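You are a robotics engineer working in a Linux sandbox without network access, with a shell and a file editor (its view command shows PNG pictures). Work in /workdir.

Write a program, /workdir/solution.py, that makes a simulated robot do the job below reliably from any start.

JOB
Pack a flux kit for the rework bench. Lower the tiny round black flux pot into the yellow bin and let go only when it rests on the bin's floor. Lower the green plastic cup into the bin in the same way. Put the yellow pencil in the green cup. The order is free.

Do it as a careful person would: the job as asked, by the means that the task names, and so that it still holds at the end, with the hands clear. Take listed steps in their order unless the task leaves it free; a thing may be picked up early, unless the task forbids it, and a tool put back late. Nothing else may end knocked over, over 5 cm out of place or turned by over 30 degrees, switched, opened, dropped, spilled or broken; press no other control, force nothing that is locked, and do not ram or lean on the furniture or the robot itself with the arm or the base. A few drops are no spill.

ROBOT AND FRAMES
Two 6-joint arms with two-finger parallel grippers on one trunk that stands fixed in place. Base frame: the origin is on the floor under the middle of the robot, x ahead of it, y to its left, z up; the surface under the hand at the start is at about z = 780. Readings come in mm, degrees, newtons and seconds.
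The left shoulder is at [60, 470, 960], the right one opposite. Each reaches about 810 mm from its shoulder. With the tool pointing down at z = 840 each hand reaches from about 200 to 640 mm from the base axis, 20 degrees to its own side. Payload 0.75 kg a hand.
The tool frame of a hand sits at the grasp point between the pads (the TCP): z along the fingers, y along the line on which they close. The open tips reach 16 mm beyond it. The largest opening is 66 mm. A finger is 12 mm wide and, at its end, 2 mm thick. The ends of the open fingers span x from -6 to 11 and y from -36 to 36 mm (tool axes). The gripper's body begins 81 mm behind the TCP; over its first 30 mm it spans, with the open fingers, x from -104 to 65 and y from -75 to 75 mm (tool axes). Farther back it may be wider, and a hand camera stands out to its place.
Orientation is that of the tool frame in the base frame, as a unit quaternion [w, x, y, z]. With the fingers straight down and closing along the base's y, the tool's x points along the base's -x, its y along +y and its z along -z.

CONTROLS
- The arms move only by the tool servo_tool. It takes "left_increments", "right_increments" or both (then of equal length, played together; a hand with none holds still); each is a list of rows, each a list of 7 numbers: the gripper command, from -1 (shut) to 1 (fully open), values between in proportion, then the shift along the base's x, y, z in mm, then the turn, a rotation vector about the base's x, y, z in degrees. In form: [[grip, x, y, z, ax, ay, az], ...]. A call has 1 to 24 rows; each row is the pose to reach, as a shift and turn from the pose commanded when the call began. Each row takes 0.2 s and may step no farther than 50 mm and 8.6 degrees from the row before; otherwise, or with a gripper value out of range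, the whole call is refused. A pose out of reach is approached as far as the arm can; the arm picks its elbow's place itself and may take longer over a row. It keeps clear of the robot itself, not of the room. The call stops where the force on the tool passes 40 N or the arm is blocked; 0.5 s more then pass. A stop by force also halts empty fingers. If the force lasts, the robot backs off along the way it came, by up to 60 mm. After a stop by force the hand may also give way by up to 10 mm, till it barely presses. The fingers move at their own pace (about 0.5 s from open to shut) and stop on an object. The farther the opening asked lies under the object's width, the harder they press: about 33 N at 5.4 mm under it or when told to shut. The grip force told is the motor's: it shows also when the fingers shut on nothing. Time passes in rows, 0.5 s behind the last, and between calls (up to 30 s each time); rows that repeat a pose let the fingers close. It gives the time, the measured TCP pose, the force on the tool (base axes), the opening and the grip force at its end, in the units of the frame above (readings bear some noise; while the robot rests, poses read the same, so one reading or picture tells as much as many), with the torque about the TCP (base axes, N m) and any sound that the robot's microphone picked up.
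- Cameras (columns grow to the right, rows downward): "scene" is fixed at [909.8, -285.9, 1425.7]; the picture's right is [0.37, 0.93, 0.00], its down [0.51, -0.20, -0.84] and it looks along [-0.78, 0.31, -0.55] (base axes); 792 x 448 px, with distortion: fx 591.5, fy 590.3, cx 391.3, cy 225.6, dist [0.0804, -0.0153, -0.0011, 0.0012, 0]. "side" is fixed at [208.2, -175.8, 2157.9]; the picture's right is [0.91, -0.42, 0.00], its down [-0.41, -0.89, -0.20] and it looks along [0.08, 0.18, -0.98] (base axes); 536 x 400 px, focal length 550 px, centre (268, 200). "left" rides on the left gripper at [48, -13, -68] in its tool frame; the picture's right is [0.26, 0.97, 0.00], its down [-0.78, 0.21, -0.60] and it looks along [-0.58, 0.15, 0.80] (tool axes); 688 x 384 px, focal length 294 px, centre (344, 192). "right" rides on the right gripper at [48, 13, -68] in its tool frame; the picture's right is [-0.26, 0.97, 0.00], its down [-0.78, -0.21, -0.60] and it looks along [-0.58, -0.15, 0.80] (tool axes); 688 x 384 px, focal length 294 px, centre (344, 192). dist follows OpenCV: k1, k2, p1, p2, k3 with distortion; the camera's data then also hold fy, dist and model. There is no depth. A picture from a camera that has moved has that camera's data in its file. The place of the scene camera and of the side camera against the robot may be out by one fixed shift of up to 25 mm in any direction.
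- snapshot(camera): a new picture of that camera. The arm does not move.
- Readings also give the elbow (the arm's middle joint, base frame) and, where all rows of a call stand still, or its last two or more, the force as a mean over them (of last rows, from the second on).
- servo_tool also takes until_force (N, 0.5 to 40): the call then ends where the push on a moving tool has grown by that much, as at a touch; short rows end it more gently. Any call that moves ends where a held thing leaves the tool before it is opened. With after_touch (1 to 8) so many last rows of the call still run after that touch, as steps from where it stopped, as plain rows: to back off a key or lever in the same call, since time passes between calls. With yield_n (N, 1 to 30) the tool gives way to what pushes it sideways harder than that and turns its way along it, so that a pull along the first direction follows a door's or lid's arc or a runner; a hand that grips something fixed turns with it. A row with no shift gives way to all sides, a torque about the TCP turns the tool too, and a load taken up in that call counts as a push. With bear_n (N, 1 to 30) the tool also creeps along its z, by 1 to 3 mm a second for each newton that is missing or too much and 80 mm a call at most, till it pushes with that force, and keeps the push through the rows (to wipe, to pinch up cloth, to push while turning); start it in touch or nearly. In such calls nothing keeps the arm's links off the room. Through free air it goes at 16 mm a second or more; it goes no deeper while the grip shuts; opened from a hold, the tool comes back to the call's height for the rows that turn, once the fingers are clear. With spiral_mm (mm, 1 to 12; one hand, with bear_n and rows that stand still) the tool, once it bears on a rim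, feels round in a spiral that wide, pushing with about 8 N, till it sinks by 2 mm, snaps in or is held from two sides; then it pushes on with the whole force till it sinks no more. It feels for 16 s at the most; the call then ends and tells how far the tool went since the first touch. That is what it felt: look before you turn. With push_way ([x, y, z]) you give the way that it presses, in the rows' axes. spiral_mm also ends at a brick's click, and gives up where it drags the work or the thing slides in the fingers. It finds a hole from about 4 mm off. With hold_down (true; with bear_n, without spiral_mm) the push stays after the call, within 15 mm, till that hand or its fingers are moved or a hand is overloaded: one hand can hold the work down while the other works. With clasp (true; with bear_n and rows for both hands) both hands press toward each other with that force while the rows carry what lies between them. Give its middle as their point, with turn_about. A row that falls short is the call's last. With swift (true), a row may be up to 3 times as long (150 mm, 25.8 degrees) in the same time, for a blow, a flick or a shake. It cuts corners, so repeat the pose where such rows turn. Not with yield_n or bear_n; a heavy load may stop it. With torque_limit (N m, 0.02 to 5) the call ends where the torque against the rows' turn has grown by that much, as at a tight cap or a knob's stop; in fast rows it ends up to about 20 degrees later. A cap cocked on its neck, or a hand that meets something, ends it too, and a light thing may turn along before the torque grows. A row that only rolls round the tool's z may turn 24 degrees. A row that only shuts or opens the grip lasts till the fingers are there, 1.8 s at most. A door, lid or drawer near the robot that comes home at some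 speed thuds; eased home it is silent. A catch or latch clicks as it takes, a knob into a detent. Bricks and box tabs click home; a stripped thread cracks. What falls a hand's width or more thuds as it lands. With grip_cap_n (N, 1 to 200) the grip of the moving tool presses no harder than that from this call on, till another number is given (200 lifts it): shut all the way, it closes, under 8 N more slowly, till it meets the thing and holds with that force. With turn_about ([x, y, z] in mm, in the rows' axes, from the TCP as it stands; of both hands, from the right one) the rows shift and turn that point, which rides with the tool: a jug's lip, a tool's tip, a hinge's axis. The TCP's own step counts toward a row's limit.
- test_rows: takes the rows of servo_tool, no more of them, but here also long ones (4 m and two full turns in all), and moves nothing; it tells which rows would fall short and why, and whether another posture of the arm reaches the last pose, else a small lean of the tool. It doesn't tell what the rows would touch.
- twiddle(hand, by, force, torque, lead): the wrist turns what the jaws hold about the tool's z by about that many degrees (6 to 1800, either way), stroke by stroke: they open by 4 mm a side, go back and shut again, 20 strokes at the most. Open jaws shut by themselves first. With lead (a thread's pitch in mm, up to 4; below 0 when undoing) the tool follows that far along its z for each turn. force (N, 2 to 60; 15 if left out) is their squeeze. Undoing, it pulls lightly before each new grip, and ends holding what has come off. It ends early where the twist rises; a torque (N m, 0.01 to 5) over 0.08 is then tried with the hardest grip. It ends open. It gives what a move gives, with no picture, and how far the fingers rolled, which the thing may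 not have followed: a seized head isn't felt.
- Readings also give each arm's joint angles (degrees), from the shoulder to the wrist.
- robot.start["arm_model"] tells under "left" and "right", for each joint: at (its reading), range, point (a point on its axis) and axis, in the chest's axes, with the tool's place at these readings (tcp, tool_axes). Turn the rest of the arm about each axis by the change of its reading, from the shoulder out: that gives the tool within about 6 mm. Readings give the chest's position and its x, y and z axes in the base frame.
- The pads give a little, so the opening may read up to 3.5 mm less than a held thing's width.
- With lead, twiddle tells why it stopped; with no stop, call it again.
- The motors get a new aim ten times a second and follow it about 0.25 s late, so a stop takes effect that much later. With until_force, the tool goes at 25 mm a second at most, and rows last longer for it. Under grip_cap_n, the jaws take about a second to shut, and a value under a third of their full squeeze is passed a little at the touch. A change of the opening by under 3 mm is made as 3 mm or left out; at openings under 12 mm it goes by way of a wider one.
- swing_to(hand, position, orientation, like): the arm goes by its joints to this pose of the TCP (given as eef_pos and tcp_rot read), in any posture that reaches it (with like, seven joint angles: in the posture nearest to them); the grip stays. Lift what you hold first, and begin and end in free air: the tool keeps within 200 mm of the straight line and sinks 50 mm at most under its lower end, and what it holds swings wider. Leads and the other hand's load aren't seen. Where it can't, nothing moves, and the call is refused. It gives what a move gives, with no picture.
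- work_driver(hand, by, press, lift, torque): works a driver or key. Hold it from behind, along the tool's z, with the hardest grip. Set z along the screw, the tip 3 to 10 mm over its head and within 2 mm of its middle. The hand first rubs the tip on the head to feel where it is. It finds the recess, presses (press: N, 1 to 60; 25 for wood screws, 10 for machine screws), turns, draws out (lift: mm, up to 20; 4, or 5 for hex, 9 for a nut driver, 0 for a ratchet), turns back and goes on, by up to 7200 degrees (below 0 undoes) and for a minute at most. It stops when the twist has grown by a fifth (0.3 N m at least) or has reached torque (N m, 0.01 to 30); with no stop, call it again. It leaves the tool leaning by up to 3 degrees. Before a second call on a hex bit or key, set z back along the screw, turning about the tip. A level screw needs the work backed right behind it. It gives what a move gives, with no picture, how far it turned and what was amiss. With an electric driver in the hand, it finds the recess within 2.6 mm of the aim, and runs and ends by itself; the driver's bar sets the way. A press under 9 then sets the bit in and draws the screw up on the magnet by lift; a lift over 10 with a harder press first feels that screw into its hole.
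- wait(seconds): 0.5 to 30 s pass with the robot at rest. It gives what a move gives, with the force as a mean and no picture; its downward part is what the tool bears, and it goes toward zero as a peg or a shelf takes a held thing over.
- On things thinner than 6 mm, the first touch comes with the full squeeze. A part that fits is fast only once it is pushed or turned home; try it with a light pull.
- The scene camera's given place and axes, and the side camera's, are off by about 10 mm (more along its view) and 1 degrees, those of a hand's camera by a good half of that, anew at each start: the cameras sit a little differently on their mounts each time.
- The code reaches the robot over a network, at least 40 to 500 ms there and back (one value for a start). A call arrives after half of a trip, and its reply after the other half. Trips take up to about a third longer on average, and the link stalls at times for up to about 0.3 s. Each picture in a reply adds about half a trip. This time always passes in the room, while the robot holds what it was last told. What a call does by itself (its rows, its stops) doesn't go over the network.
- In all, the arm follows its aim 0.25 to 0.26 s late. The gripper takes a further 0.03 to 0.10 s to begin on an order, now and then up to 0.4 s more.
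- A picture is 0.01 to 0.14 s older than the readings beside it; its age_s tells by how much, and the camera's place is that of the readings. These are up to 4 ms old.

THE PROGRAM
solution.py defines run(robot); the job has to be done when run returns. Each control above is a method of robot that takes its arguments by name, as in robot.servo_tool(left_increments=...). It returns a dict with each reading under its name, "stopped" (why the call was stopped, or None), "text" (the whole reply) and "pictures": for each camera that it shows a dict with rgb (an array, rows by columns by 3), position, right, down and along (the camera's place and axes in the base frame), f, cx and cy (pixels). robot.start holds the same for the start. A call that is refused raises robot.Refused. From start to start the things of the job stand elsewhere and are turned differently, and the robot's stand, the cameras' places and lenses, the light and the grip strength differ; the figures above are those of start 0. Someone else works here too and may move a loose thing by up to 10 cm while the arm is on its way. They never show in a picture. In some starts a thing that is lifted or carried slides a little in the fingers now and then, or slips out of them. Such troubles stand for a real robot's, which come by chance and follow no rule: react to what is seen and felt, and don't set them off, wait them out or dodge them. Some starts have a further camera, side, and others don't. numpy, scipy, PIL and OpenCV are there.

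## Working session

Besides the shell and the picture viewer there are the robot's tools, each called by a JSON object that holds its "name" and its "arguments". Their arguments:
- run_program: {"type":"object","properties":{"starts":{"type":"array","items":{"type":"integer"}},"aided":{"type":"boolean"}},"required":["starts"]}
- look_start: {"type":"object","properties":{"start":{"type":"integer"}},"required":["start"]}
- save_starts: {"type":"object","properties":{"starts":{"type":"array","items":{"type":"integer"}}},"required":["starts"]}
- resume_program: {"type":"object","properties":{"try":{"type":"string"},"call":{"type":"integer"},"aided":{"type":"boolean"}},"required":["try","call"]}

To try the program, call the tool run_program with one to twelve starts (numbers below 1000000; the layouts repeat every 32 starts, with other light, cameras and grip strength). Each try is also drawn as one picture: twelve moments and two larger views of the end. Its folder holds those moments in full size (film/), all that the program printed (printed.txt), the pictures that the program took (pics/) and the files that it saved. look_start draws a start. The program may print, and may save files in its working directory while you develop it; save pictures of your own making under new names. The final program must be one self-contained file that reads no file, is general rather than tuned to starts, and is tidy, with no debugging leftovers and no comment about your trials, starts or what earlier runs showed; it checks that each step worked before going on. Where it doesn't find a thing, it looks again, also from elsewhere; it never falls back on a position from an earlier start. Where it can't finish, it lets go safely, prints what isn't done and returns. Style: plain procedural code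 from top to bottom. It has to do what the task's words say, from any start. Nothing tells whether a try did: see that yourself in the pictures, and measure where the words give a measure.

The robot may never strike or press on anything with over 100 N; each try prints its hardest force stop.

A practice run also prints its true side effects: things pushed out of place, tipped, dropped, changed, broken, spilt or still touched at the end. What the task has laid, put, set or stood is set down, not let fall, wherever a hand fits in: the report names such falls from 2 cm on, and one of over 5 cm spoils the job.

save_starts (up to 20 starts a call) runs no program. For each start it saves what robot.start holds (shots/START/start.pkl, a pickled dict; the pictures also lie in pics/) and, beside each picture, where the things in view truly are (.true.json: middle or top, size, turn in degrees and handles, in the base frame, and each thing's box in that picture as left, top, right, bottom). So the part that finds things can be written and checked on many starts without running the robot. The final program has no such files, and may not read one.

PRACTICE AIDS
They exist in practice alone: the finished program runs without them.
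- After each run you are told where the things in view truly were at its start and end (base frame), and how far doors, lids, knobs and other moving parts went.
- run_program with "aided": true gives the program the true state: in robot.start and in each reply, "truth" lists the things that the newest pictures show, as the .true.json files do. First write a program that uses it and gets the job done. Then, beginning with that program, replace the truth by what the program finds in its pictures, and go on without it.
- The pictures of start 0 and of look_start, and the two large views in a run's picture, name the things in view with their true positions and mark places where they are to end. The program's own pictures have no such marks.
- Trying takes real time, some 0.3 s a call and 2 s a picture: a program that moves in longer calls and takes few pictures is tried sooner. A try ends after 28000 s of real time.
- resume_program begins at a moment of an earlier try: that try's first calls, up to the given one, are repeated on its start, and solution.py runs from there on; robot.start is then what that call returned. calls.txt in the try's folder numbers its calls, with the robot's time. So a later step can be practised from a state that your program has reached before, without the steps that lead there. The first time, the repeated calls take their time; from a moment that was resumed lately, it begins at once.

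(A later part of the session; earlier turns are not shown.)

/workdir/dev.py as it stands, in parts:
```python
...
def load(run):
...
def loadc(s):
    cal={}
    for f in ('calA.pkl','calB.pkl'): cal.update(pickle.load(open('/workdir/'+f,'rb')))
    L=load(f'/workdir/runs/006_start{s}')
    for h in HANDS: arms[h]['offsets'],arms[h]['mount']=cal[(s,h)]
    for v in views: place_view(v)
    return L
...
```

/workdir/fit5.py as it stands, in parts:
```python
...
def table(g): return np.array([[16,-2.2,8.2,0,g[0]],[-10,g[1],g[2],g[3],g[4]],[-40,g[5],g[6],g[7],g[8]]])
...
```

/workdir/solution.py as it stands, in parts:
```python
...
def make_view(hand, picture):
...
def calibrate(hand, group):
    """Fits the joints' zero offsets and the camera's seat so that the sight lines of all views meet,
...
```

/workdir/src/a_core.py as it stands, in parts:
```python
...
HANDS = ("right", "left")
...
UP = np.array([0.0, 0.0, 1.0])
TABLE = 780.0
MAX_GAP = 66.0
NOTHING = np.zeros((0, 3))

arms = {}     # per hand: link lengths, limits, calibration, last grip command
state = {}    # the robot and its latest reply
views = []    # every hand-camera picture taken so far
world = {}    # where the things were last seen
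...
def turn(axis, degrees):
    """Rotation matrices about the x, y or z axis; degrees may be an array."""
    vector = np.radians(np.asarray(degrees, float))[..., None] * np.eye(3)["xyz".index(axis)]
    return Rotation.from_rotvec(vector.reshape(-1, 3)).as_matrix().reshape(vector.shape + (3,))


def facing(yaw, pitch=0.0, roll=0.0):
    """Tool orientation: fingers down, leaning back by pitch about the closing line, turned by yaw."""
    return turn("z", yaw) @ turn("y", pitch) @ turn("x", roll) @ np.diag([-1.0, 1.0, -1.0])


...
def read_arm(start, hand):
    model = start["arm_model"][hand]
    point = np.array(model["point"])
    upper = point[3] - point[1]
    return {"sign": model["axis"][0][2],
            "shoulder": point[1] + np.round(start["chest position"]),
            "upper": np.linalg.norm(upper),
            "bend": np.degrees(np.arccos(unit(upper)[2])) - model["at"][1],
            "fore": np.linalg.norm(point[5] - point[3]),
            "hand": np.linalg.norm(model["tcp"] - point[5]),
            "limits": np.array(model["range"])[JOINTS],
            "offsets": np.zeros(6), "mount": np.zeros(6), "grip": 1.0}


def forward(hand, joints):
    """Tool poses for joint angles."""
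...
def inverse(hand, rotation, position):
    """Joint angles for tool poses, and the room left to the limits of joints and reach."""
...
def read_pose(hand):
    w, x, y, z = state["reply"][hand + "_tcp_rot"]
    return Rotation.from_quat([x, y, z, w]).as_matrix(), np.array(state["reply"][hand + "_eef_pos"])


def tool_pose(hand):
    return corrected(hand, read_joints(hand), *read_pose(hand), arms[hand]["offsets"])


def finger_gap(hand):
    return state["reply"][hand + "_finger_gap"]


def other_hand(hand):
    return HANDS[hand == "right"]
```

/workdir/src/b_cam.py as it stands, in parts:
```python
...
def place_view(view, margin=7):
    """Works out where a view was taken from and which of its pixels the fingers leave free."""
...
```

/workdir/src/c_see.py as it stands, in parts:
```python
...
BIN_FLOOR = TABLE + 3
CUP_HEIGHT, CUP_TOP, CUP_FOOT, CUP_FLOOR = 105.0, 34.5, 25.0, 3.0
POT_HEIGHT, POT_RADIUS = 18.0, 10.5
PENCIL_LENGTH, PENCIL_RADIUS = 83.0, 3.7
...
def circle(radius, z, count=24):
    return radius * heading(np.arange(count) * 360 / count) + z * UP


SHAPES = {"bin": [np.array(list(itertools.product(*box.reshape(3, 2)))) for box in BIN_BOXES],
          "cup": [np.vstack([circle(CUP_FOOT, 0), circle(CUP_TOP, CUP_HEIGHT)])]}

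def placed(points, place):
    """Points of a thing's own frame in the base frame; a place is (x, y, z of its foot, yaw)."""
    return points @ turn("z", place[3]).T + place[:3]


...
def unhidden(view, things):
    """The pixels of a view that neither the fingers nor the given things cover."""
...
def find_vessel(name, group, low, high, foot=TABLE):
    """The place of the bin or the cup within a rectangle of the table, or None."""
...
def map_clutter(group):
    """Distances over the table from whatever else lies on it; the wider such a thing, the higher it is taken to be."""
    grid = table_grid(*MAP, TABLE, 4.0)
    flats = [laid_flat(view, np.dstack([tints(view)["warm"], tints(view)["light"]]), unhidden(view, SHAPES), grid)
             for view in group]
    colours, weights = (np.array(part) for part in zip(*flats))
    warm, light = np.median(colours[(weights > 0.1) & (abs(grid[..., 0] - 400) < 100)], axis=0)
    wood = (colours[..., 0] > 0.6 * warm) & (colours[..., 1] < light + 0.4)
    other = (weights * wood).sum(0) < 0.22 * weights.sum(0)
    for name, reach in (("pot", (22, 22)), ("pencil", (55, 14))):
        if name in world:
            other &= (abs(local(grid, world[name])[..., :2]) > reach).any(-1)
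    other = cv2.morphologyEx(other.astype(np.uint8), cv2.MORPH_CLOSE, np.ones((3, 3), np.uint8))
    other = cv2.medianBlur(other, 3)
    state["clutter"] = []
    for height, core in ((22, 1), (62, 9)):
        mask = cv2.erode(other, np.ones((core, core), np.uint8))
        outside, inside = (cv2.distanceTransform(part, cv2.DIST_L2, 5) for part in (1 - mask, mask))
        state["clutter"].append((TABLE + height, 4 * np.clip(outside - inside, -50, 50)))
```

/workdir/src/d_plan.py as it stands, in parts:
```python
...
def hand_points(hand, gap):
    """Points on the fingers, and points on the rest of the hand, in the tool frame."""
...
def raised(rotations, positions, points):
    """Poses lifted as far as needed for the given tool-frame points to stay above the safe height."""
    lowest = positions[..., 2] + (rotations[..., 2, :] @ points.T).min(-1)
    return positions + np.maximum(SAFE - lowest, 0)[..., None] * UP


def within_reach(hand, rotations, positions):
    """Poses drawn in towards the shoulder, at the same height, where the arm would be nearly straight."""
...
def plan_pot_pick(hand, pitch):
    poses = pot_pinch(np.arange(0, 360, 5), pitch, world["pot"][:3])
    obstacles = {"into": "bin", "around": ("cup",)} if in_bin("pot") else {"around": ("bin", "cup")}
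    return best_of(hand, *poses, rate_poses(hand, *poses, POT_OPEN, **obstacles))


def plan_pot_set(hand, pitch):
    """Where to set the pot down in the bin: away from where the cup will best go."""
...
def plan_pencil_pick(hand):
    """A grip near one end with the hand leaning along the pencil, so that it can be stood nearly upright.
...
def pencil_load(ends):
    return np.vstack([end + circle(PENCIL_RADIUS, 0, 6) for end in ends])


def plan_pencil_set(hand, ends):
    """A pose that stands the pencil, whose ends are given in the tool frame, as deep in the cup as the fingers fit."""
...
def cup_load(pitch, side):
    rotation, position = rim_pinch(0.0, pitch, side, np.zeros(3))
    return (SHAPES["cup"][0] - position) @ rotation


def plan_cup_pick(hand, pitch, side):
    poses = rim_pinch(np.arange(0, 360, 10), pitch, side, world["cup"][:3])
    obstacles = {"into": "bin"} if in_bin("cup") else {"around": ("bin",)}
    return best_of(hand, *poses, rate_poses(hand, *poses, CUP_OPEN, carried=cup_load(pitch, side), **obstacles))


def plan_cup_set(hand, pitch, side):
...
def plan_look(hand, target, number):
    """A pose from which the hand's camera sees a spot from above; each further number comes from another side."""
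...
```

```bash
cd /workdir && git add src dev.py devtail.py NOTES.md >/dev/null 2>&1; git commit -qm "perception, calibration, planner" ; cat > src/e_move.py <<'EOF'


# ---------------------------------------------------------------- moving

def play(hand, steps, **options):
    """One call with rows of shifts and turns. Returns whether it ran to its end."""
    rows = np.c_[np.full(len(steps), arms[hand]["grip"]), steps]
    state["reply"] = state["robot"].servo_tool(**{hand + "_increments": np.round(rows, 3).tolist()}, **options)
    return not state["reply"]["stopped"]


def servo(hand, rotations, positions):
    """Leads the tool through true poses. The rows count from where it is read to be, which makes up for its sag."""
    rotation, position = forward(hand, inverse(hand, rotations, positions)[0] - arms[hand]["offsets"])
    now_rotation, now_position = read_pose(hand)
    turns = Rotation.from_matrix(rotation @ now_rotation.T).as_rotvec(degrees=True)
    return play(hand, np.c_[position - now_position, turns])


def set_gap(hand, *gaps):
    """Moves the fingers to each of the gaps in turn."""
    for gap in gaps:
        arms[hand]["grip"] = 2 * gap / MAX_GAP - 1
        play(hand, np.zeros((2, 6)))


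def overhead(hand, rotations, positions):
    """Poses lifted so that the hand and its load pass over the things on the table."""
    points = np.vstack([*hand_points(hand, MAX_GAP), arms[hand]["load"]])
    return within_reach(hand, rotations, raised(rotations, positions, points))


def path(hand, start, goal, pace, high):
    """Row poses on the line between two poses. The tool turns the way its joints allow, about the upright if it can."""
    share = np.linspace(0, 1, 161)[:, None]
    first, last = inverse(hand, *start)[0], inverse(hand, *goal)[0]
    by_joints = forward(hand, first + share * (last - first))[0]
    swing = np.degrees(np.unwrap(np.arctan2(by_joints[:, 1, 1], by_joints[:, 0, 1])))
    rest = Rotation.from_matrix(start[0].T @ turn("z", swing[0] - swing[-1]) @ goal[0]).as_rotvec()
    upright = turn("z", share[:, 0] * (swing[-1] - swing[0])) @ start[0] @ Rotation.from_rotvec(share * rest).as_matrix()
    for rotations in (upright, by_joints):
        positions = (overhead if high else within_reach)(hand, rotations, start[1] + share * (goal[1] - start[1]))
        positions += np.maximum(1 - 10 * share, 0) * (start[1] - positions[0])
        room = inverse(hand, rotations, positions)[1]
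        if room.min() > min(room[0], room[-1], 4) - 2:
            break
    turned = Rotation.from_matrix(rotations[1:] @ np.swapaxes(rotations[:-1], 1, 2)).magnitude()
    shifted = np.linalg.norm(np.diff(positions, axis=0), axis=1)
    rows = np.r_[0, np.cumsum(np.maximum(shifted / pace, np.degrees(turned) / (pace / 5.5)) + 1e-6)]
    picks = np.searchsorted(rows, np.linspace(0, rows[-1], int(np.ceil(rows[-1])) + 1)[1:] - 1e-9)
    return rotations[picks], positions[picks]


def glide(hand, rotation, position, pace=30.0, high=False):
    """Moves to a pose by pace mm a row. Returns whether nothing stopped it."""
    for _ in range(8):
        rotations, positions = path(hand, tool_pose(hand), (rotation, position), pace, high)
        if len(positions) <= 24:
            return servo(hand, rotations, positions)
        if not servo(hand, rotations[:20], positions[:20]):
            break
    return False


def rise(hand):
    """Goes straight up till the hand and its load are clear of all things."""
    rotation, position = tool_pose(hand)
    above = overhead(hand, rotation, position)
    for _ in range(3):
        if tool_pose(hand)[1][2] < above[2] - 8:
            glide(hand, rotation, above + 12 * UP, 20.0)


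def travel(hand, rotation, position):
    """Goes up, and then over to above a pose."""
    rise(hand)
    return glide(hand, rotation, overhead(hand, rotation, position), 25.0 if len(arms[hand]["load"]) else 30.0, True)


def lower(hand, rotation, position, height):
    """Goes down to a height over a pose in ever shorter stages, each of which corrects the one before.
    Returns False where something is in the way."""
    moving = False
    for stage in [h for h in (150, 110, 75, 45, 28, 16, 8, 3) if h > height] + [height]:
        goal = position + stage * UP
        way = tool_pose(hand)[1][2] - goal[2]
        if way > 12 or (moving and way > 1) or stage == height:
            free = glide(hand, rotation, goal, float(np.clip(stage / 4, 5, 18)))
            lag = tool_pose(hand)[1][2] - goal[2]
            if not free or (moving and lag > 8):
                return False
            moving = moving or way - lag > 5
    return True


def touch_down(hand, depth):
    """Sinks in small steps till the hand falls behind its command because something bears it."""
    top = tool_pose(hand)[1][2]
    for steps in range(1, int(depth / 2.5) + 3):
        if not play(hand, [[0, 0, -2.5, 0, 0, 0]]):
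            break
        if 2.5 * steps - (top - tool_pose(hand)[1][2]) > 4.2:
            return True
    return False


def look(hand):
    """Takes a picture with a hand's camera once the arm has come to rest."""
    state["reply"] = state["robot"].wait(seconds=0.5)
    views.append(make_view(hand, state["robot"].snapshot(camera=hand)["pictures"][hand]))
    return views[-1]


def mirrored(hand, x, y, z, yaw, pitch, roll):
    """A pose given for the right hand, or its mirror image for the left."""
    side = 1 if hand == "right" else -1
    return facing(side * yaw, pitch, side * roll), np.array([x, side * y, z], float)


PARK = (230, -560, 1100, 0, 0, 0)
SURVEY = [(250, -380, 1050, 0, 22, 0), (420, -380, 1060, 25, 18, -15), (330, -330, 1000, 80, -8, 0),
          (470, -230, 1040, 115, 5, 10), (330, -60, 1030, 40, -18, 0), (280, -130, 1080, 0, 10, 0),
          (400, -130, 1030, -35, 12, 12), (300, -250, 1000, -55, -15, -5), (270, -270, 1010, 10, -22, 10)]


def park(hand):
    if np.linalg.norm(tool_pose(hand)[1] - mirrored(hand, *PARK)[1]) > 40:
        travel(hand, *mirrored(hand, *PARK))


def survey():
    """Each hand in turn pictures its half of the table from many sides. Returns these views."""
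    count = len(views)
    for hand in HANDS:
        park(other_hand(hand))
        for pose in SURVEY:
            travel(hand, *mirrored(hand, *pose))
            look(hand)
    return views[count:]
EOF
cat > src/f_job.py <<'EOF'


# ---------------------------------------------------------------- the job

AREA = np.array([[210.0, -540.0], [640.0, 540.0]])


def find(name, group, low, high, foot=TABLE):
    if name in ("bin", "cup"):
        return find_vessel(name, group, low, high, foot)
    hidden_by = ("cup",) if foot > TABLE else ("bin", "cup")
    return (find_pot if name == "pot" else find_pencil)(group, low, high, foot, hidden_by)


def locate(hand, name):
    park(other_hand(hand))
    for number in range(3):
        travel(hand, *plan_look(hand, world[name][:3], number)[1:])
        look(hand)
        place = find(name, views[-number - 1:], world[name][:2] - 130, world[name][:2] + 130, world[name][2])
        if place is not None:
            world[name] = place
            return True
    return False


def pack_pot():
    hand = "right"
    locate(hand, "pot")
    pitch = max((-15, -20, -25, -30), key=lambda p: min(plan_pot_pick(hand, p)[0], plan_pot_set(hand, p)[0]) + 0.1 * p)
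    _, rotation, position = plan_pot_pick(hand, pitch)
    set_gap(hand, POT_OPEN)
    travel(hand, rotation, position)
    lower(hand, rotation, position, 45)
    look(hand)
    lower(hand, rotation, position, 0)
    look(hand)
    set_gap(hand, 28, 0)
    arms[hand]["load"] = (placed(SHAPES["pot"][0], world["pot"]) - position) @ rotation
    look(hand)
    rise(hand)
    look(hand)
    locate(hand, "bin")
    _, rotation, position = plan_pot_set(hand, pitch)
    travel(hand, rotation, position)
    look(hand)
    lower(hand, rotation, position, 6)
    touch_down(hand, 16)
    look(hand)
    set_gap(hand, POT_OPEN)
    world["pot"] = np.r_[(position + rotation @ arms[hand]["load"].mean(0))[:2], BIN_FLOOR, 0]
    arms[hand]["load"] = NOTHING
    look(hand)
    rise(hand)
    set_gap(hand, MAX_GAP)
    locate(hand, "pot")


def pack_pencil():
    hand = "left"
    locate(hand, "pencil")
    score, rotation, position = plan_pencil_pick(hand)
    if score < 15:
        return
    set_gap(hand, PENCIL_OPEN)
    travel(hand, rotation, position)
    lower(hand, rotation, position, 45)
    look(hand)
    lower(hand, rotation, position, 4)
    touch_down(hand, 10)
    look(hand)
    set_gap(hand, 15, 0)
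    rotation, position = tool_pose(hand)
    ends = (placed(np.array([[s * PENCIL_LENGTH / 2, 0, PENCIL_RADIUS] for s in (-1, 1)]), world["pencil"]) - position) @ rotation
    ends = ends[np.argsort(np.linalg.norm(ends, axis=1))] * [1, 0, 1]
    arms[hand]["load"] = pencil_load(ends)
    look(hand)
    rise(hand)
    look(hand)
    locate(hand, "cup")
    _, rotation, position = plan_pencil_set(hand, ends)
    travel(hand, rotation, position)
    look(hand)
    lower(hand, rotation, position, 45)
    look(hand)
    lower(hand, rotation, position, 0)
    look(hand)
    set_gap(hand, 14)
    arms[hand]["load"] = NOTHING
    look(hand)
    rise(hand)
    set_gap(hand, MAX_GAP)
    del world["pencil"]


def pack_cup():
    options = list(itertools.product(HANDS, (0, -15, -30, -40), (1, -1)))
    hand, pitch, side = max(options, key=lambda o: min(plan_cup_pick(*o)[0], plan_cup_set(*o)[0]) + 0.02 * o[1])
    locate(hand, "cup")
    score, rotation, position = plan_cup_pick(hand, pitch, side)
    if min(score, plan_cup_set(hand, pitch, side)[0]) < 0:
        return
    set_gap(hand, CUP_OPEN)
    travel(hand, rotation, position)
    lower(hand, rotation, position, 45)
    look(hand)
    lower(hand, rotation, position, 0)
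    look(hand)
    set_gap(hand, 14, 0)
    arms[hand]["load"] = cup_load(pitch, side)
    look(hand)
    rise(hand)
    look(hand)
    _, rotation, position = plan_cup_set(hand, pitch, side)
    travel(hand, rotation, position)
    look(hand)
    lower(hand, rotation, position, 8)
    touch_down(hand, 20)
    look(hand)
    set_gap(hand, 26)
    world["cup"] = np.r_[(position + rotation @ arms[hand]["load"].mean(0))[:2], BIN_FLOOR, 0]
    arms[hand]["load"] = NOTHING
    look(hand)
    rise(hand)
    set_gap(hand, MAX_GAP)
    locate(hand, "cup")


def run(robot):
    state.update(robot=robot, reply=robot.start, blocked=[])
    arms.update({hand: read_arm(robot.start, hand) for hand in HANDS})
    group = survey()
    calibrate()
    for name in ("bin", "cup", "pot", "pencil"):
        world[name] = find(name, group, *AREA)
    map_clutter(group)
    pack_pot()
    pack_pencil()
    pack_cup()
    for hand in HANDS:
        park(hand)
EOF
python - <<'EOF'
import re
p='/workdir/src/a_core.py';s=open(p).read()
s=s.replace('"mount": np.zeros(6), "grip": 1.0}','"mount": np.zeros(6), "grip": 1.0, "load": NOTHING}').replace("calibration, last grip command","calibration, last grip command, points of what it holds")
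open(p,'w').write(s)
p='/workdir/src/c_see.py';s=open(p).read()
s=s.replace('''circle(CUP_TOP, CUP_HEIGHT)])]}''','''circle(CUP_TOP, CUP_HEIGHT)])],
          "pot": [np.vstack([circle(POT_RADIUS, 0, 12), circle(POT_RADIUS, POT_HEIGHT, 12)])]}''')
s=s.replace('unhidden(view, SHAPES), grid)\n             for view in group]','unhidden(view, ("bin", "cup")),\n                       grid) for view in group]')
open(p,'w').write(s)
EOF
cat > devtail.py <<'EOF'


# ---- development logging
import pickle as _pickle, time as _time, copy as _copy
_notes=[]
class _Spy:
    def __init__(s, robot):
        s.r=robot; s.start=robot.start; s.Refused=robot.Refused; s.log=[('start',{},robot.start)]
    def __getattr__(s,name):
        def call(**kw):
            try: out=getattr(s.r,name)(**kw)
            except s.r.Refused as e:
                s.log.append((name,kw,'REFUSED '+str(e))); raise
            s.log.append((name,kw,out)); return out
        return call
def _small(x):
    if isinstance(x,dict) and 'rgb' in x: return 'view%d'%[i for i,v in enumerate(views) if v is x][0] if any(v is x for v in views) else 'view'
    if isinstance(x,(list,tuple)): return [_small(y) for y in x]
    if callable(x): return 'fn'
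    return _copy.deepcopy(x)
_depth=[0]
def _wrap(name):
    f=globals()[name]
    def g(*a,**k):
        n={'f':name,'a':_small(a),'k':_small(list(k.items())),'c0':len(state['spy'].log),'d':_depth[0]};_notes.append(n);t=_time.process_time()
        _depth[0]+=1
        try: r=f(*a,**k)
        finally: _depth[0]-=1
        n.update(r=_small(r),c1=len(state['spy'].log),cpu=_time.process_time()-t,world=_copy.deepcopy(world),debug=state.pop('debug',None))
        if a and isinstance(a[0],str) and a[0] in HANDS:
            n.update(pose=tool_pose(a[0]),gap=finger_gap(a[0]),force=state['reply'][a[0]+'_contact_force'],load=arms[a[0]]['load'],stopped=state['reply'].get('stopped'))
        return r
    globals()[name]=g
import inspect as _inspect
_names=list(globals())
for _n in ['calibrate','glide','rise','travel','lower','touch_down','set_gap','look','survey']+[n for n in _names[_names.index('survey')+1:] if not n.startswith('_') and n!='run' and _inspect.isfunction(globals()[n])]: _wrap(_n)
_run=run
def run(robot):
    spy=_Spy(robot); state['spy']=spy
    try: _run(spy)
    finally:
        _pickle.dump(spy.log,open('log.pkl','wb'))
        _pickle.dump({'arms':arms,'world':world,'notes':_notes,'clutter':state.get('clutter'),'loads':[v.get('load') for v in views]},open('end.pkl','wb'))
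EOF
cat > build.sh <<'EOF'
#!/bin/sh
cd /workdir; cat src/*.py > solution.py; [ "$1" = final ] || cat devtail.py >> solution.py; python -c "import solution"
EOF
chmod +x build.sh; ./build.sh; python - <<'EOF'
import sys; sys.path.insert(0,'/workdir')
from dev import *
loadc(1)
h='right'
a=mirrored(h,*PARK)
for s in SURVEY:
    b=mirrored(h,*s); R,p=path(h,a,b,30.,True); print(len(p), inverse(h,R,p)[1].min().round(), np.abs(p[-1]-b[1]).max().round(1), np.abs(R[-1]-b[0]).max().round(4)); a=b
EOF
```

```text
7 21.0 0.0 0.0
7 19.0 0.0 0.0
12 24.0 0.0 0.0
8 12.0 0.0 0.0
15 14.0 0.0 0.0
9 23.0 0.0 0.0
8 26.0 0.0 0.0
7 40.0 0.0 0.0
14 40.0 0.0 0.0bash: git: command not found
```

{"name": "run_program", "arguments": {"starts": [1,2], "aided": true}}

```text
start 1: the program ran to its end; ended at 345 s after 228 calls; force stops 0; side effects: green cup was dropped, not set down; plastic cup was let fall 5 cm into its place; picture: runs/007_start1/film.png
truly, at the start (base frame, mm): flux pot middle [505.0, -410.0, 789.0], turned 106.0 degrees; parts bin middle [372.0, -121.0, 843.0], turned -140.0 degrees; plastic cup middle [389.0, 97.0, 833.0], turned 180.0 degrees; pencil middle [355.0, 288.0, 784.0], turned -123.0 degrees; glue box middle [370.0, -418.0, 789.0], turned -90.0 degrees
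truly, at the end (base frame, mm): flux pot middle [405.0, -102.0, 793.0], turned 104.0 degrees; parts bin middle [370.0, -126.0, 843.0], turned -140.0 degrees; plastic cup middle [405.0, -167.0, 837.0], turned 115.0 degrees; pencil middle [405.0, -168.0, 824.0], turned 141.0 degrees; glue box middle [370.0, -418.0, 789.0], turned -90.0 degrees
truly, parts that move: top gift box lid turns from 0 (shut) to 150 (open) degrees: -0 at the start, -0 to -0 on the way, -0 at the end; middle gift box lid turns from 0 (shut) to 150 (open) degrees: -0 at the start, -0 to -0 on the way, -0 at the end; bottom gift box lid turns from 0 (shut) to 150 (open) degrees: -0 at the start, -0 to -0 on the way, -0 at the end; test jig power switch slides from 0 (shut) to 12 (open) mm: 0 at the start, 0 to 0 on the way, 0 at the end; test jig test button slides from 0 (shut) to 2 (open) mm: -0 at the start, -0 to -0 on the way, -0 at the end; test jig erase button slides from 0 (shut) to 2 (open) mm: -0 at the start, -0 to -0 on the way, -0 at the end; test jig flash button slides from 0 (shut) to 2 (open) mm: -0 at the start, -0 to -0 on the way, -0 at the end; test jig clamp turns from 0 (shut) to 100 (open) degrees: -0 at the start, -0 to -0 on the way, -0 at the end

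start 2: the program ran to its end; ended at 344 s after 221 calls; force stops 1, the hardest at 40 N; side effects: green cup was dropped, not set down; plastic cup was let fall 9 cm into its place; picture: runs/007_start2/film.png
truly, at the start (base frame, mm): flux pot middle [331.0, -246.0, 789.0], turned 135.0 degrees; parts bin middle [366.0, -83.0, 843.0], turned 107.0 degrees; plastic cup middle [406.0, 77.0, 833.0], turned -1.0 degrees; pencil middle [378.0, 248.0, 784.0], turned -94.0 degrees; glue box middle [370.0, -418.0, 789.0], turned -90.0 degrees
truly, at the end (base frame, mm): flux pot middle [368.0, -129.0, 793.0], turned -86.0 degrees; parts bin middle [357.0, -87.0, 843.0], turned 106.0 degrees; plastic cup middle [416.0, -89.0, 837.0], turned -11.0 degrees; pencil middle [413.0, -93.0, 824.0], turned 130.0 degrees; glue box middle [370.0, -418.0, 789.0], turned -90.0 degrees
truly, parts that move: top gift box lid turns from 0 (shut) to 150 (open) degrees: -0 at the start, -0 to -0 on the way, -0 at the end; bottom gift box lid turns from 0 (shut) to 150 (open) degrees: -0 at the start, -0 to -0 on the way, -0 at the end; test jig power switch slides from 0 (shut) to 12 (open) mm: 0 at the start, 0 to 0 on the way, 0 at the end; test jig test button slides from 0 (shut) to 2 (open) mm: -0 at the start, -0 to -0 on the way, -0 at the end; test jig erase button slides from 0 (shut) to 2 (open) mm: -0 at the start, -0 to -0 on the way, -0 at the end; test jig flash button slides from 0 (shut) to 2 (open) mm: -0 at the start, -0 to -0 on the way, -0 at the end; test jig clamp turns from 0 (shut) to 100 (open) degrees: -0 at the start, -0 to -0 on the way, -0 at the end; charger power switch slides from 0 (shut) to 12 (open) mm: 0 at the start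, 0 to 0 on the way, 0 at the end
```

```bash
cd /workdir && cat >> dev.py <<'EOF'
def loadn(run):
    """a run of the job program, with its calibration"""
    run=run if '/' in run else '/workdir/runs/'+run
    L=load(run);E=pickle.load(open(run+'/end.pkl','rb'))
    for h in HANDS: arms[h].update(offsets=E['arms'][h]['offsets'],mount=E['arms'][h]['mount'])
    for v,l in zip(views,E['loads']):
        if l is not None: v['load']=l
        place_view(v)
        v['truth']={t['name']:t for t in (L[v['call']][2].get('truth') or [])} if not isinstance(L[v['call']][2].get('truth'),dict) else {t['name']:t for t in L[v['call']][2]['truth']['things']}
    state['clutter']=E['clutter'];state['blocked']=[]
    return L,E
def ang(R):
    return np.round(Rotation.from_matrix(R@np.diag([-1.,1,-1])).as_euler('ZYX',degrees=True)).astype(int).tolist()
EOF
cat > tl.py <<'EOF'
# timeline of a run: tl.py run [from call] [to call] [-g]
from dev import *
args=[a for a in sys.argv[1:] if a[0]!='-']
run='/workdir/runs/'+args[0];E=pickle.load(open(run+'/end.pkl','rb'))
lo=int(args[1]) if len(args)>1 else 56;hi=int(args[2]) if len(args)>2 else 9999
r=lambda x,n=0:np.round(np.asarray(x,float),n).tolist() if n else np.round(np.asarray(x,float)).astype(int).tolist()
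def sh(x):
    if isinstance(x,np.ndarray): return ang(x) if x.shape==(3,3) else r(x,1) if x.size<7 else 'arr'
    if isinstance(x,(list,tuple)): return [sh(y) for y in x] if len(x)<7 else 'list'
    if isinstance(x,float): return round(float(x),2)
    return x
for n in E['notes']:
    if not lo<=n['c0']<=hi or 'c1' not in n: continue
    f=n['f'];s=' '*n['d']+f"{n['c0']} {f} "
    if f=='glide':
        if '-g' not in sys.argv: continue
        R,p=n['a'][1:3];s+=f"to {r(p)} err {r(n['pose'][1]-p,1)} rot {r(Rotation.from_matrix(n['pose'][0]@R.T).as_rotvec(degrees=True),1)} F {r(n['force'])} {n['stopped'] or ''}"
    elif f in('rise','travel'):
        if '-g' not in sys.argv and f=='rise': continue
        s+=f"at {r(n['pose'][1])} {ang(n['pose'][0])} {n['stopped'] or ''}"
    elif f=='lower': s+=f"h={n['a'][3]} err {r(n['pose'][1]-n['a'][2]-UP*n['a'][3],1)} rot {r(Rotation.from_matrix(n['pose'][0]@n['a'][1].T).as_rotvec(degrees=True),1)} F {r(n['force'])} ->{n['r']}"
    elif f=='touch_down': s+=f"{n['c1']-n['c0']} steps at {r(n['pose'][1],1)} F {r(n['force'])} ->{n['r']}"
    elif f=='set_gap': s+=f"{n['a'][1:]} gap {n['gap']} at {r(n['pose'][1],1)} {n['stopped'] or ''}"
    elif f=='look': s+=f"{n['r']} gap {n['gap']}"
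    else: s+=f"{sh([a for a in n['a'] if isinstance(a,(str,int))])} -> {sh(n['r'])} {sh(n['debug']) if n['debug'] is not None and '-d' in sys.argv else ''}"+(f" cpu {n['cpu']:.0f}" if n['cpu']>5 and n['c0']==n['c1'] else '')
    print(s)
EOF
python tl.py 007_start1 50 -g -d
```

```text
 51 travel at [304, 248, 994] [55, -15, 6] 
  51 rise at [396, 134, 1046] [35, 11, -14] 
  51 glide to [300, 250, 1000] err [3.6, -2.5, -6.4] rot [0.4, 0.4, -0.1] F [9, -10, 0] 
 52 look view16 gap 66.0
 54 travel at [268, 270, 1013] [-10, -21, -10] 
  54 rise at [302, 248, 994] [55, -15, 6] 
  54 glide to [270, 270, 1010] err [-1.5, -0.3, 3.1] rot [-0.2, 1.5, -0.3] F [7, -9, 4] 
 55 look view17 gap 66.0
57 calibrate [] -> 770 ['arr', 1790, np.int64(291), np.int64(106)] cpu 36
57 find ['bin'] -> [374.1, -121.8, 780.0, 219.8] [0.9, 367742.0]
57 find ['cup'] -> [391.7, 95.0, 780.0, 0.0] [0.74, 48692.0]
57 find ['pot'] -> [506.3, -413.4, 780.0, 0.0] [[[506.0, -413.0], 24, 21, 0.65, -0.42, 0.54]]
57 find ['pencil'] -> [361.5, 288.7, 780.0, -123.3] [[[362.0, 289.0], 83, 8, 0.53, 0.47]]
57 pack_pot [] -> None 
 57 locate ['right', 'pot'] -> True 
  57 travel at [228, 557, 1103] [0, -1, -1] 
   57 rise at [269, 265, 1015] [-15, -22, -10] 
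   57 glide to [230, 560, 1100] err [-2.3, -2.6, 3.4] rot [-1.0, -1.1, -0.5] F [-5, -4, -9] 
  58 travel at [504, -439, 970] [-120, 14, -1] 
   58 rise at [226, -563, 1106] [-2, 0, 1] 
   58 glide to [508, -438, 972] err [-3.9, -1.1, -2.2] rot [-0.3, 1.4, 0.2] F [-14, 0, -1] 
  59 look view18 gap 66.0
  61 find ['pot'] -> [502.4, -411.6, 780.0, 0.0] [[[502.0, -412.0], 23, 21, 0.74, -0.23, 0.62]]
 61 set_gap [46.0] gap 45.9 at [505.6, -439.3, 969.5] 
 62 travel at [503, -409, 960] [40, -21, 2] 
  62 rise at [506, -439, 970] [-120, 14, -1] 
  62 glide to [502, -412, 958] err [0.4, 2.5, 1.7] rot [2.1, 0.8, 0.6] F [16, 1, -1] 
 64 lower h=45 err [0.6, 0.1, 1.1] rot [-0.1, 0.0, -0.0] F [2, -1, 7] ->True
  64 glide to [502, -412, 910] err [-1.5, -1.9, 16.3] rot [0.3, -1.6, -0.0] F [3, 0, 6] 
  65 glide to [502, -412, 875] err [-0.2, -0.8, -0.3] rot [-0.1, -0.4, -0.1] F [2, -1, 6] 
  66 glide to [502, -412, 845] err [0.6, 0.1, 1.1] rot [-0.1, 0.0, -0.0] F [2, -1, 7] 
 67 look view19 gap 45.9
 69 lower h=0 err [-1.2, 0.3, 0.5] rot [0.1, 0.2, -0.1] F [-6, 0, 9] ->True
  69 glide to [502, -412, 828] err [-0.6, 0.4, 0.0] rot [-0.0, 0.0, 0.3] F [3, 0, 7] 
  70 glide to [502, -412, 816] err [0.9, 0.8, -0.3] rot [0.0, 0.0, 0.3] F [1, -2, 6] 
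  71 glide to [502, -412, 808] err [-0.2, 0.4, 0.6] rot [-0.0, -0.2, -0.2] F [3, -1, 6] 
  72 glide to [502, -412, 803] err [-1.0, 0.4, -0.8] rot [0.0, 0.0, -0.1] F [2, 0, 6] 
  73 glide to [502, -412, 800] err [-1.2, 0.3, 0.5] rot [0.1, 0.2, -0.1] F [-6, 0, 9] 
 74 look view20 gap 45.6
 76 set_gap [28, 0] gap 19.2 at [503.2, -413.8, 800.4] 
 78 look view21 gap 19.2
 80 rise at [503, -413, 971] [40, -20, 0] 
  80 glide to [503, -414, 972] err [-2.7, 0.7, -22.0] rot [-0.4, 2.7, -0.3] F [0, 0, -9] 
  81 glide to [503, -414, 972] err [0.0, 0.8, -0.6] rot [0.0, 0.4, 0.4] F [1, 1, -9] 
 82 look view22 gap 19.2
 84 locate ['right', 'bin'] -> True 
  84 travel at [354, -128, 977] [165, 15, -1] 
   84 rise at [503, -413, 972] [40, -20, 0] 
   84 glide to [350, -130, 972] err [3.2, 1.7, 4.8] rot [0.6, -0.1, 0.1] F [1, 0, 6] 
  86 look view23 gap 19.2
  88 find ['bin'] -> [372.0, -122.8, 780.0, 217.7] [0.79, 64621.0]
 88 travel at [408, -103, 954] [37, -19, -1] 
  88 rise at [353, -128, 976] [165, 15, 0] 
  88 glide to [406, -102, 960] err [1.7, -0.9, -5.7] rot [-1.5, -0.1, -1.2] F [15, 16, 1] 
 90 look view24 gap 19.2
 92 lower h=6 err [0.1, -0.6, -0.1] rot [-0.1, -0.3, -0.0] F [3, 3, 6] ->True
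  92 glide to [406, -102, 913] err [-2.0, 0.9, 15.9] rot [0.8, -1.4, 0.3] F [4, 6, 4] 
  93 glide to [406, -102, 878] err [-1.4, 1.1, 5.0] rot [0.7, -0.5, 0.0] F [1, 2, 6] 
  94 glide to [406, -102, 848] err [1.2, -1.3, -0.3] rot [0.1, 0.2, -0.0] F [2, 3, 6] 
  95 glide to [406, -102, 831] err [1.5, -1.0, 1.1] rot [0.0, 0.1, 0.2] F [4, 2, 6] 
  96 glide to [406, -102, 819] err [0.9, 0.1, -0.2] rot [-0.1, -0.2, -0.6] F [4, 3, 5] 
  97 glide to [406, -102, 811] err [-1.2, 1.5, 0.0] rot [-0.0, 0.2, 0.3] F [2, 3, 6] 
  98 glide to [406, -102, 809] err [0.1, -0.6, -0.1] rot [-0.1, -0.3, -0.0] F [3, 3, 6] 
 99 touch_down 4 steps at [407.5, -100.9, 804.6] F [0, 1, 13] ->True
 103 look view25 gap 19.2
 105 set_gap [46.0] gap 46.2 at [407.1, -100.6, 804.8] 
 106 look view26 gap 46.2
 108 rise at [407, -100, 970] [38, -21, 0] 
  108 glide to [407, -101, 970] err [-2.5, -4.1, -31.5] rot [-2.9, 2.3, -0.4] F [0, 1, -9] 
  109 glide to [407, -101, 970] err [-0.4, 0.4, -0.2] rot [-0.1, 0.2, 0.1] F [1, 1, -9] 
 110 set_gap [66.0] gap 66.0 at [406.9, -99.7, 972.0] 
 111 locate ['right', 'pot'] -> True 
  111 travel at [385, -115, 961] [-179, 13, 0] 
   111 rise at [407, -100, 972] [38, -21, 0] 
   111 glide to [385, -115, 972] err [-0.6, 0.6, -11.0] rot [-0.5, 1.6, 0.4] F [11, 13, 0] 
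  113 look view27 gap 66.0
  115 find ['pot'] -> [404.9, -101.4, 783.0, 0.0] [[[405.0, -101.0], 20, 20, 0.76, -0.86, 1.05]]
115 pack_pencil [] -> None 
 115 locate ['left', 'pencil'] -> True 
  115 travel at [227, -562, 1099] [0, 1, 0] 
   115 rise at [385, -114, 961] [-179, 13, 0] 
   115 glide to [230, -560, 1100] err [-3.2, -2.3, -1.2] rot [0.0, 0.7, -0.3] F [2, -1, -7] 
  117 travel at [377, 309, 969] [75, 14, 1] 
   117 rise at [228, 560, 1105] [0, -1, -1] 
   117 glide to [380, 305, 972] err [-3.5, 4.2, -2.5] rot [0.9, 0.9, -0.2] F [-11, 5, -2] 
  118 look view28 gap 66.0
  120 find ['pencil'] -> [360.9, 289.3, 780.0, -123.2] [[[361.0, 289.0], 83, 9, 0.62, 0.45]]
 120 set_gap [34.0] gap 34.1 at [378.2, 308.2, 969.0] 
 121 travel at [380, 323, 965] [-122, -52, -1] 
  121 rise at [378, 308, 969] [75, 15, 1] 
  121 glide to [382, 321, 957] err [-1.3, 1.8, 7.8] rot [-1.5, 1.4, 0.6] F [-12, 2, 0] 
 123 lower h=45 err [-0.3, -0.1, 0.6] rot [0.1, -0.1, -0.0] F [3, -1, 4] ->True
  123 glide to [382, 321, 947] err [2.4, 0.3, 3.1] rot [-0.1, -0.1, -0.5] F [0, 2, 4] 
  124 glide to [382, 321, 907] err [-1.0, -0.4, -0.9] rot [0.3, -0.2, -0.5] F [2, 1, 5] 
  125 glide to [382, 321, 872] err [-0.2, -1.6, -0.4] rot [0.0, 0.1, -0.1] F [3, 0, 5] 
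  126 glide to [382, 321, 842] err [-0.3, -0.1, 0.6] rot [0.1, -0.1, -0.0] F [3, -1, 4] 
 127 look view29 gap 34.1
 129 lower h=4 err [-1.2, 0.1, -0.2] rot [0.1, -0.2, -0.3] F [-10, 2, 6] ->True
  129 glide to [382, 321, 825] err [-0.4, 0.3, 0.2] rot [-0.2, 0.2, 0.3] F [-1, 0, 6] 
  130 glide to [382, 321, 813] err [-1.7, 0.6, -0.5] rot [-0.3, 0.4, 0.1] F [-8, 1, 6] 
  131 glide to [382, 321, 805] err [-0.3, 1.2, -0.7] rot [0.3, -0.1, 0.3] F [-9, 2, 6] 
  132 glide to [382, 321, 801] err [-1.2, 0.1, -0.2] rot [0.1, -0.2, -0.3] F [-10, 2, 6] 
 133 touch_down 3 steps at [381.4, 321.1, 797.8] F [-13, 3, 15] ->True
 136 look view30 gap 33.2
 138 set_gap [15, 0] gap 6.2 at [382.6, 320.3, 797.7] 
 140 look view31 gap 6.2
 142 rise at [382, 321, 951] [-122, -51, -2] 
  142 glide to [383, 320, 969] err [-0.9, 0.2, -18.2] rot [0.4, 1.7, -0.1] F [1, -1, -8] 
 143 look view32 gap 6.2
 145 locate ['left', 'cup'] -> True 
  145 travel at [374, 110, 1029] [179, 15, 0] 
   145 rise at [382, 321, 951] [-122, -51, -2] 
   145 glide to [371, 109, 1019] err [2.6, 1.3, 9.8] rot [-0.3, -0.1, -1.5] F [-4, 7, -1] 
  146 look view33 gap 6.2
  148 find ['cup'] -> [392.4, 94.8, 780.0, 0.0] [0.9, 6785.0]
 148 travel at [397, 94, 1019] [179, 16, 0] 
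  148 rise at [374, 110, 1029] [178, 15, 0] 
  148 glide to [400, 95, 1019] err [-3.2, -1.0, -0.5] rot [-0.3, -0.1, -0.7] F [-10, 14, -5] 
 149 look view34 gap 6.2
 151 lower h=45 err [1.3, 1.2, -0.1] rot [0.0, 0.1, 0.4] F [1, -2, 6] ->True
  151 glide to [400, 95, 985] err [0.1, -1.2, 3.9] rot [-0.4, -0.2, -0.1] F [1, -2, 5] 
  152 glide to [400, 95, 950] err [0.6, 0.9, -0.3] rot [-0.1, 0.1, -0.0] F [1, -3, 5] 
  153 glide to [400, 95, 920] err [1.3, 1.2, -0.1] rot [0.0, 0.1, 0.4] F [1, -2, 6] 
 154 look view35 gap 6.2
 156 lower h=0 err [-0.1, 0.1, -0.6] rot [-0.2, -0.0, 0.1] F [1, -2, 6] ->True
  156 glide to [400, 95, 903] err [1.4, 0.2, 0.3] rot [0.4, -0.2, 0.1] F [2, 0, 5] 
  157 glide to [400, 95, 891] err [-1.0, 0.0, -0.7] rot [0.1, -0.0, 0.2] F [3, -1, 5] 
  158 glide to [400, 95, 883] err [-1.1, -1.2, 0.5] rot [-0.2, 0.1, -0.4] F [0, -1, 6] 
  159 glide to [400, 95, 878] err [0.3, -0.7, 1.1] rot [-0.1, -0.0, -0.0] F [0, -2, 5] 
  160 glide to [400, 95, 875] err [-0.1, 0.1, -0.6] rot [-0.2, -0.0, 0.1] F [1, -2, 6] 
 161 look view36 gap 6.2
 163 set_gap [14] gap 14.3 at [400.1, 95.3, 873.1] 
 164 look view37 gap 14.3
 166 rise at [400, 95, 969] [180, 16, 0] 
  166 glide to [400, 95, 968] err [-0.6, 0.1, -23.8] rot [1.9, 1.3, 0.1] F [1, -1, -8] 
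  167 glide to [400, 95, 968] err [0.2, -0.2, 1.4] rot [0.3, 0.1, 0.0] F [0, -1, -9] 
 168 set_gap [66.0] gap 65.7 at [400.7, 95.2, 970.2] 
169 pack_cup [] -> None 
 169 locate ['right', 'cup'] -> True 
  169 travel at [228, 562, 1098] [0, 1, 0] 
   169 rise at [401, 95, 970] [180, 16, 0] 
   169 glide to [230, 560, 1100] err [-1.8, 1.6, -1.9] rot [-0.2, 0.8, -0.1] F [2, 0, -6] 
  171 travel at [324, 10, 992] [59, -14, 0] 
   171 rise at [226, -563, 1104] [-1, -1, -1] 
   171 glide to [325, 15, 997] err [-0.4, -5.2, -4.5] rot [-0.7, 0.2, -0.8] F [-10, -19, -6] 
  172 look view38 gap 66.0
  174 find ['cup'] -> [392.3, 97.2, 780.0, 0.0] [0.67, 8121.0]
 174 set_gap [36.0] gap 36.0 at [324.7, 11.7, 992.2] 
 175 travel at [364, 111, 959] [65, -39, -7] 
  175 rise at [325, 12, 992] [59, -14, 0] 
  175 glide to [363, 113, 961] err [0.8, -1.9, -2.2] rot [-0.8, 0.3, 0.5] F [-6, -15, 1] 
 176 lower h=45 err [0.1, 2.8, 5.0] rot [0.7, -0.5, 0.0] F [3, 4, 6] ->True
  176 glide to [363, 113, 926] err [0.1, 2.8, 5.0] rot [0.7, -0.5, 0.0] F [3, 4, 6] 
 177 look view39 gap 36.0
 179 lower h=0 err [0.8, -0.3, 0.4] rot [-0.0, 0.0, -0.3] F [1, 3, 5] ->True
  179 glide to [363, 113, 909] err [-1.0, 1.8, 0.4] rot [0.1, -0.3, 0.1] F [2, 3, 6] 
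  180 glide to [363, 113, 897] err [-1.7, 1.1, 0.9] rot [0.2, 0.1, -0.0] F [1, 4, 5] 
  181 glide to [363, 113, 889] err [-0.5, -0.4, -1.4] rot [-0.0, 0.3, -0.1] F [-1, 0, 5] 
  182 glide to [363, 113, 884] err [1.4, -0.3, 0.3] rot [-0.1, -0.2, -0.1] F [1, 2, 7] 
  183 glide to [363, 113, 881] err [0.8, -0.3, 0.4] rot [-0.0, 0.0, -0.3] F [1, 3, 5] 
 184 look view40 gap 36.0
 186 set_gap [14, 0] gap 5.9 at [364.4, 112.5, 879.5] 
 188 look view41 gap 5.9
 190 rise at [364, 115, 1036] [64, -38, -7] 
  190 glide to [364, 113, 1053] err [0.2, 2.7, -17.1] rot [-1.4, 0.8, 0.0] F [-7, -16, -9] 
 191 look view42 gap 5.0
 193 travel at [396, -123, 1040] [-8, -41, -10] 
  193 rise at [365, 116, 1038] [64, -38, -6] 
  193 glide to [397, -129, 1041] err [-0.1, 5.2, -0.4] rot [-2.6, -0.8, 0.6] F [10, 19, 1] 
 194 look view43 gap 4.3
 196 lower h=8 err [-1.7, -3.2, 83.9] rot [2.0, -0.7, -0.5] F [1, 3, 5] ->False
  196 glide to [397, -129, 994] err [0.1, -3.5, 2.3] rot [-0.2, -0.2, -0.4] F [8, 18, 0] 
  197 glide to [397, -129, 959] err [-1.7, -3.2, 16.9] rot [2.0, -0.7, -0.5] F [1, 3, 5] 
 198 touch_down 10 steps at [395.5, -131.3, 952.0] F [1, 2, 7] ->False
 208 look view44 gap 4.3
 210 set_gap [26] gap 26.4 at [395.6, -131.8, 951.3] 
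 211 look view45 gap 26.4
 213 rise at [395, -134, 956] [-11, -40, -6] 
  213 glide to [396, -132, 971] err [-0.3, -1.7, -15.9] rot [-1.7, 0.6, 0.4] F [-2, -5, -7] 
 214 set_gap [66.0] gap 66.0 at [395.3, -133.4, 955.7] 
 215 locate ['right', 'cup'] -> False 
  215 travel at [367, -166, 961] [166, 13, 2] 
   215 rise at [395, -133, 956] [-11, -40, -6] 
   215 glide to [365, -168, 972] err [2.1, 2.7, -11.1] rot [-1.4, 2.4, 0.3] F [12, 15, 1] 
  217 look view46 gap 66.0
  219 find ['cup'] -> None [0.37, 16261.0]
  219 travel at [407, -183, 998] [-90, 13, 1] 
   219 rise at [367, -166, 961] [166, 13, 2] 
   219 glide to [405, -181, 997] err [2.0, -2.3, 1.5] rot [-1.6, -0.8, -0.3] F [18, 10, 3] 
  222 look view47 gap 66.0
  224 find ['cup'] -> None [0.35, 25721.0]
  224 travel at [377, -135, 1013] [75, 16, 2] 
   224 rise at [407, -183, 998] [-90, 13, 1] 
   224 glide to [376, -137, 1022] err [1.2, 1.8, -9.2] rot [-0.2, 1.8, -0.2] F [13, 14, 6] 
  226 look view48 gap 66.0
  228 find ['cup'] -> None [0.39, 33816.0]
228 travel at [229, -562, 1107] [0, 0, 0] 
 228 rise at [377, -135, 1013] [75, 16, 2] 
 228 glide to [230, -560, 1100] err [-0.7, -1.6, 7.1] rot [-0.4, 0.1, 0.4] F [2, 1, -9] 
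```

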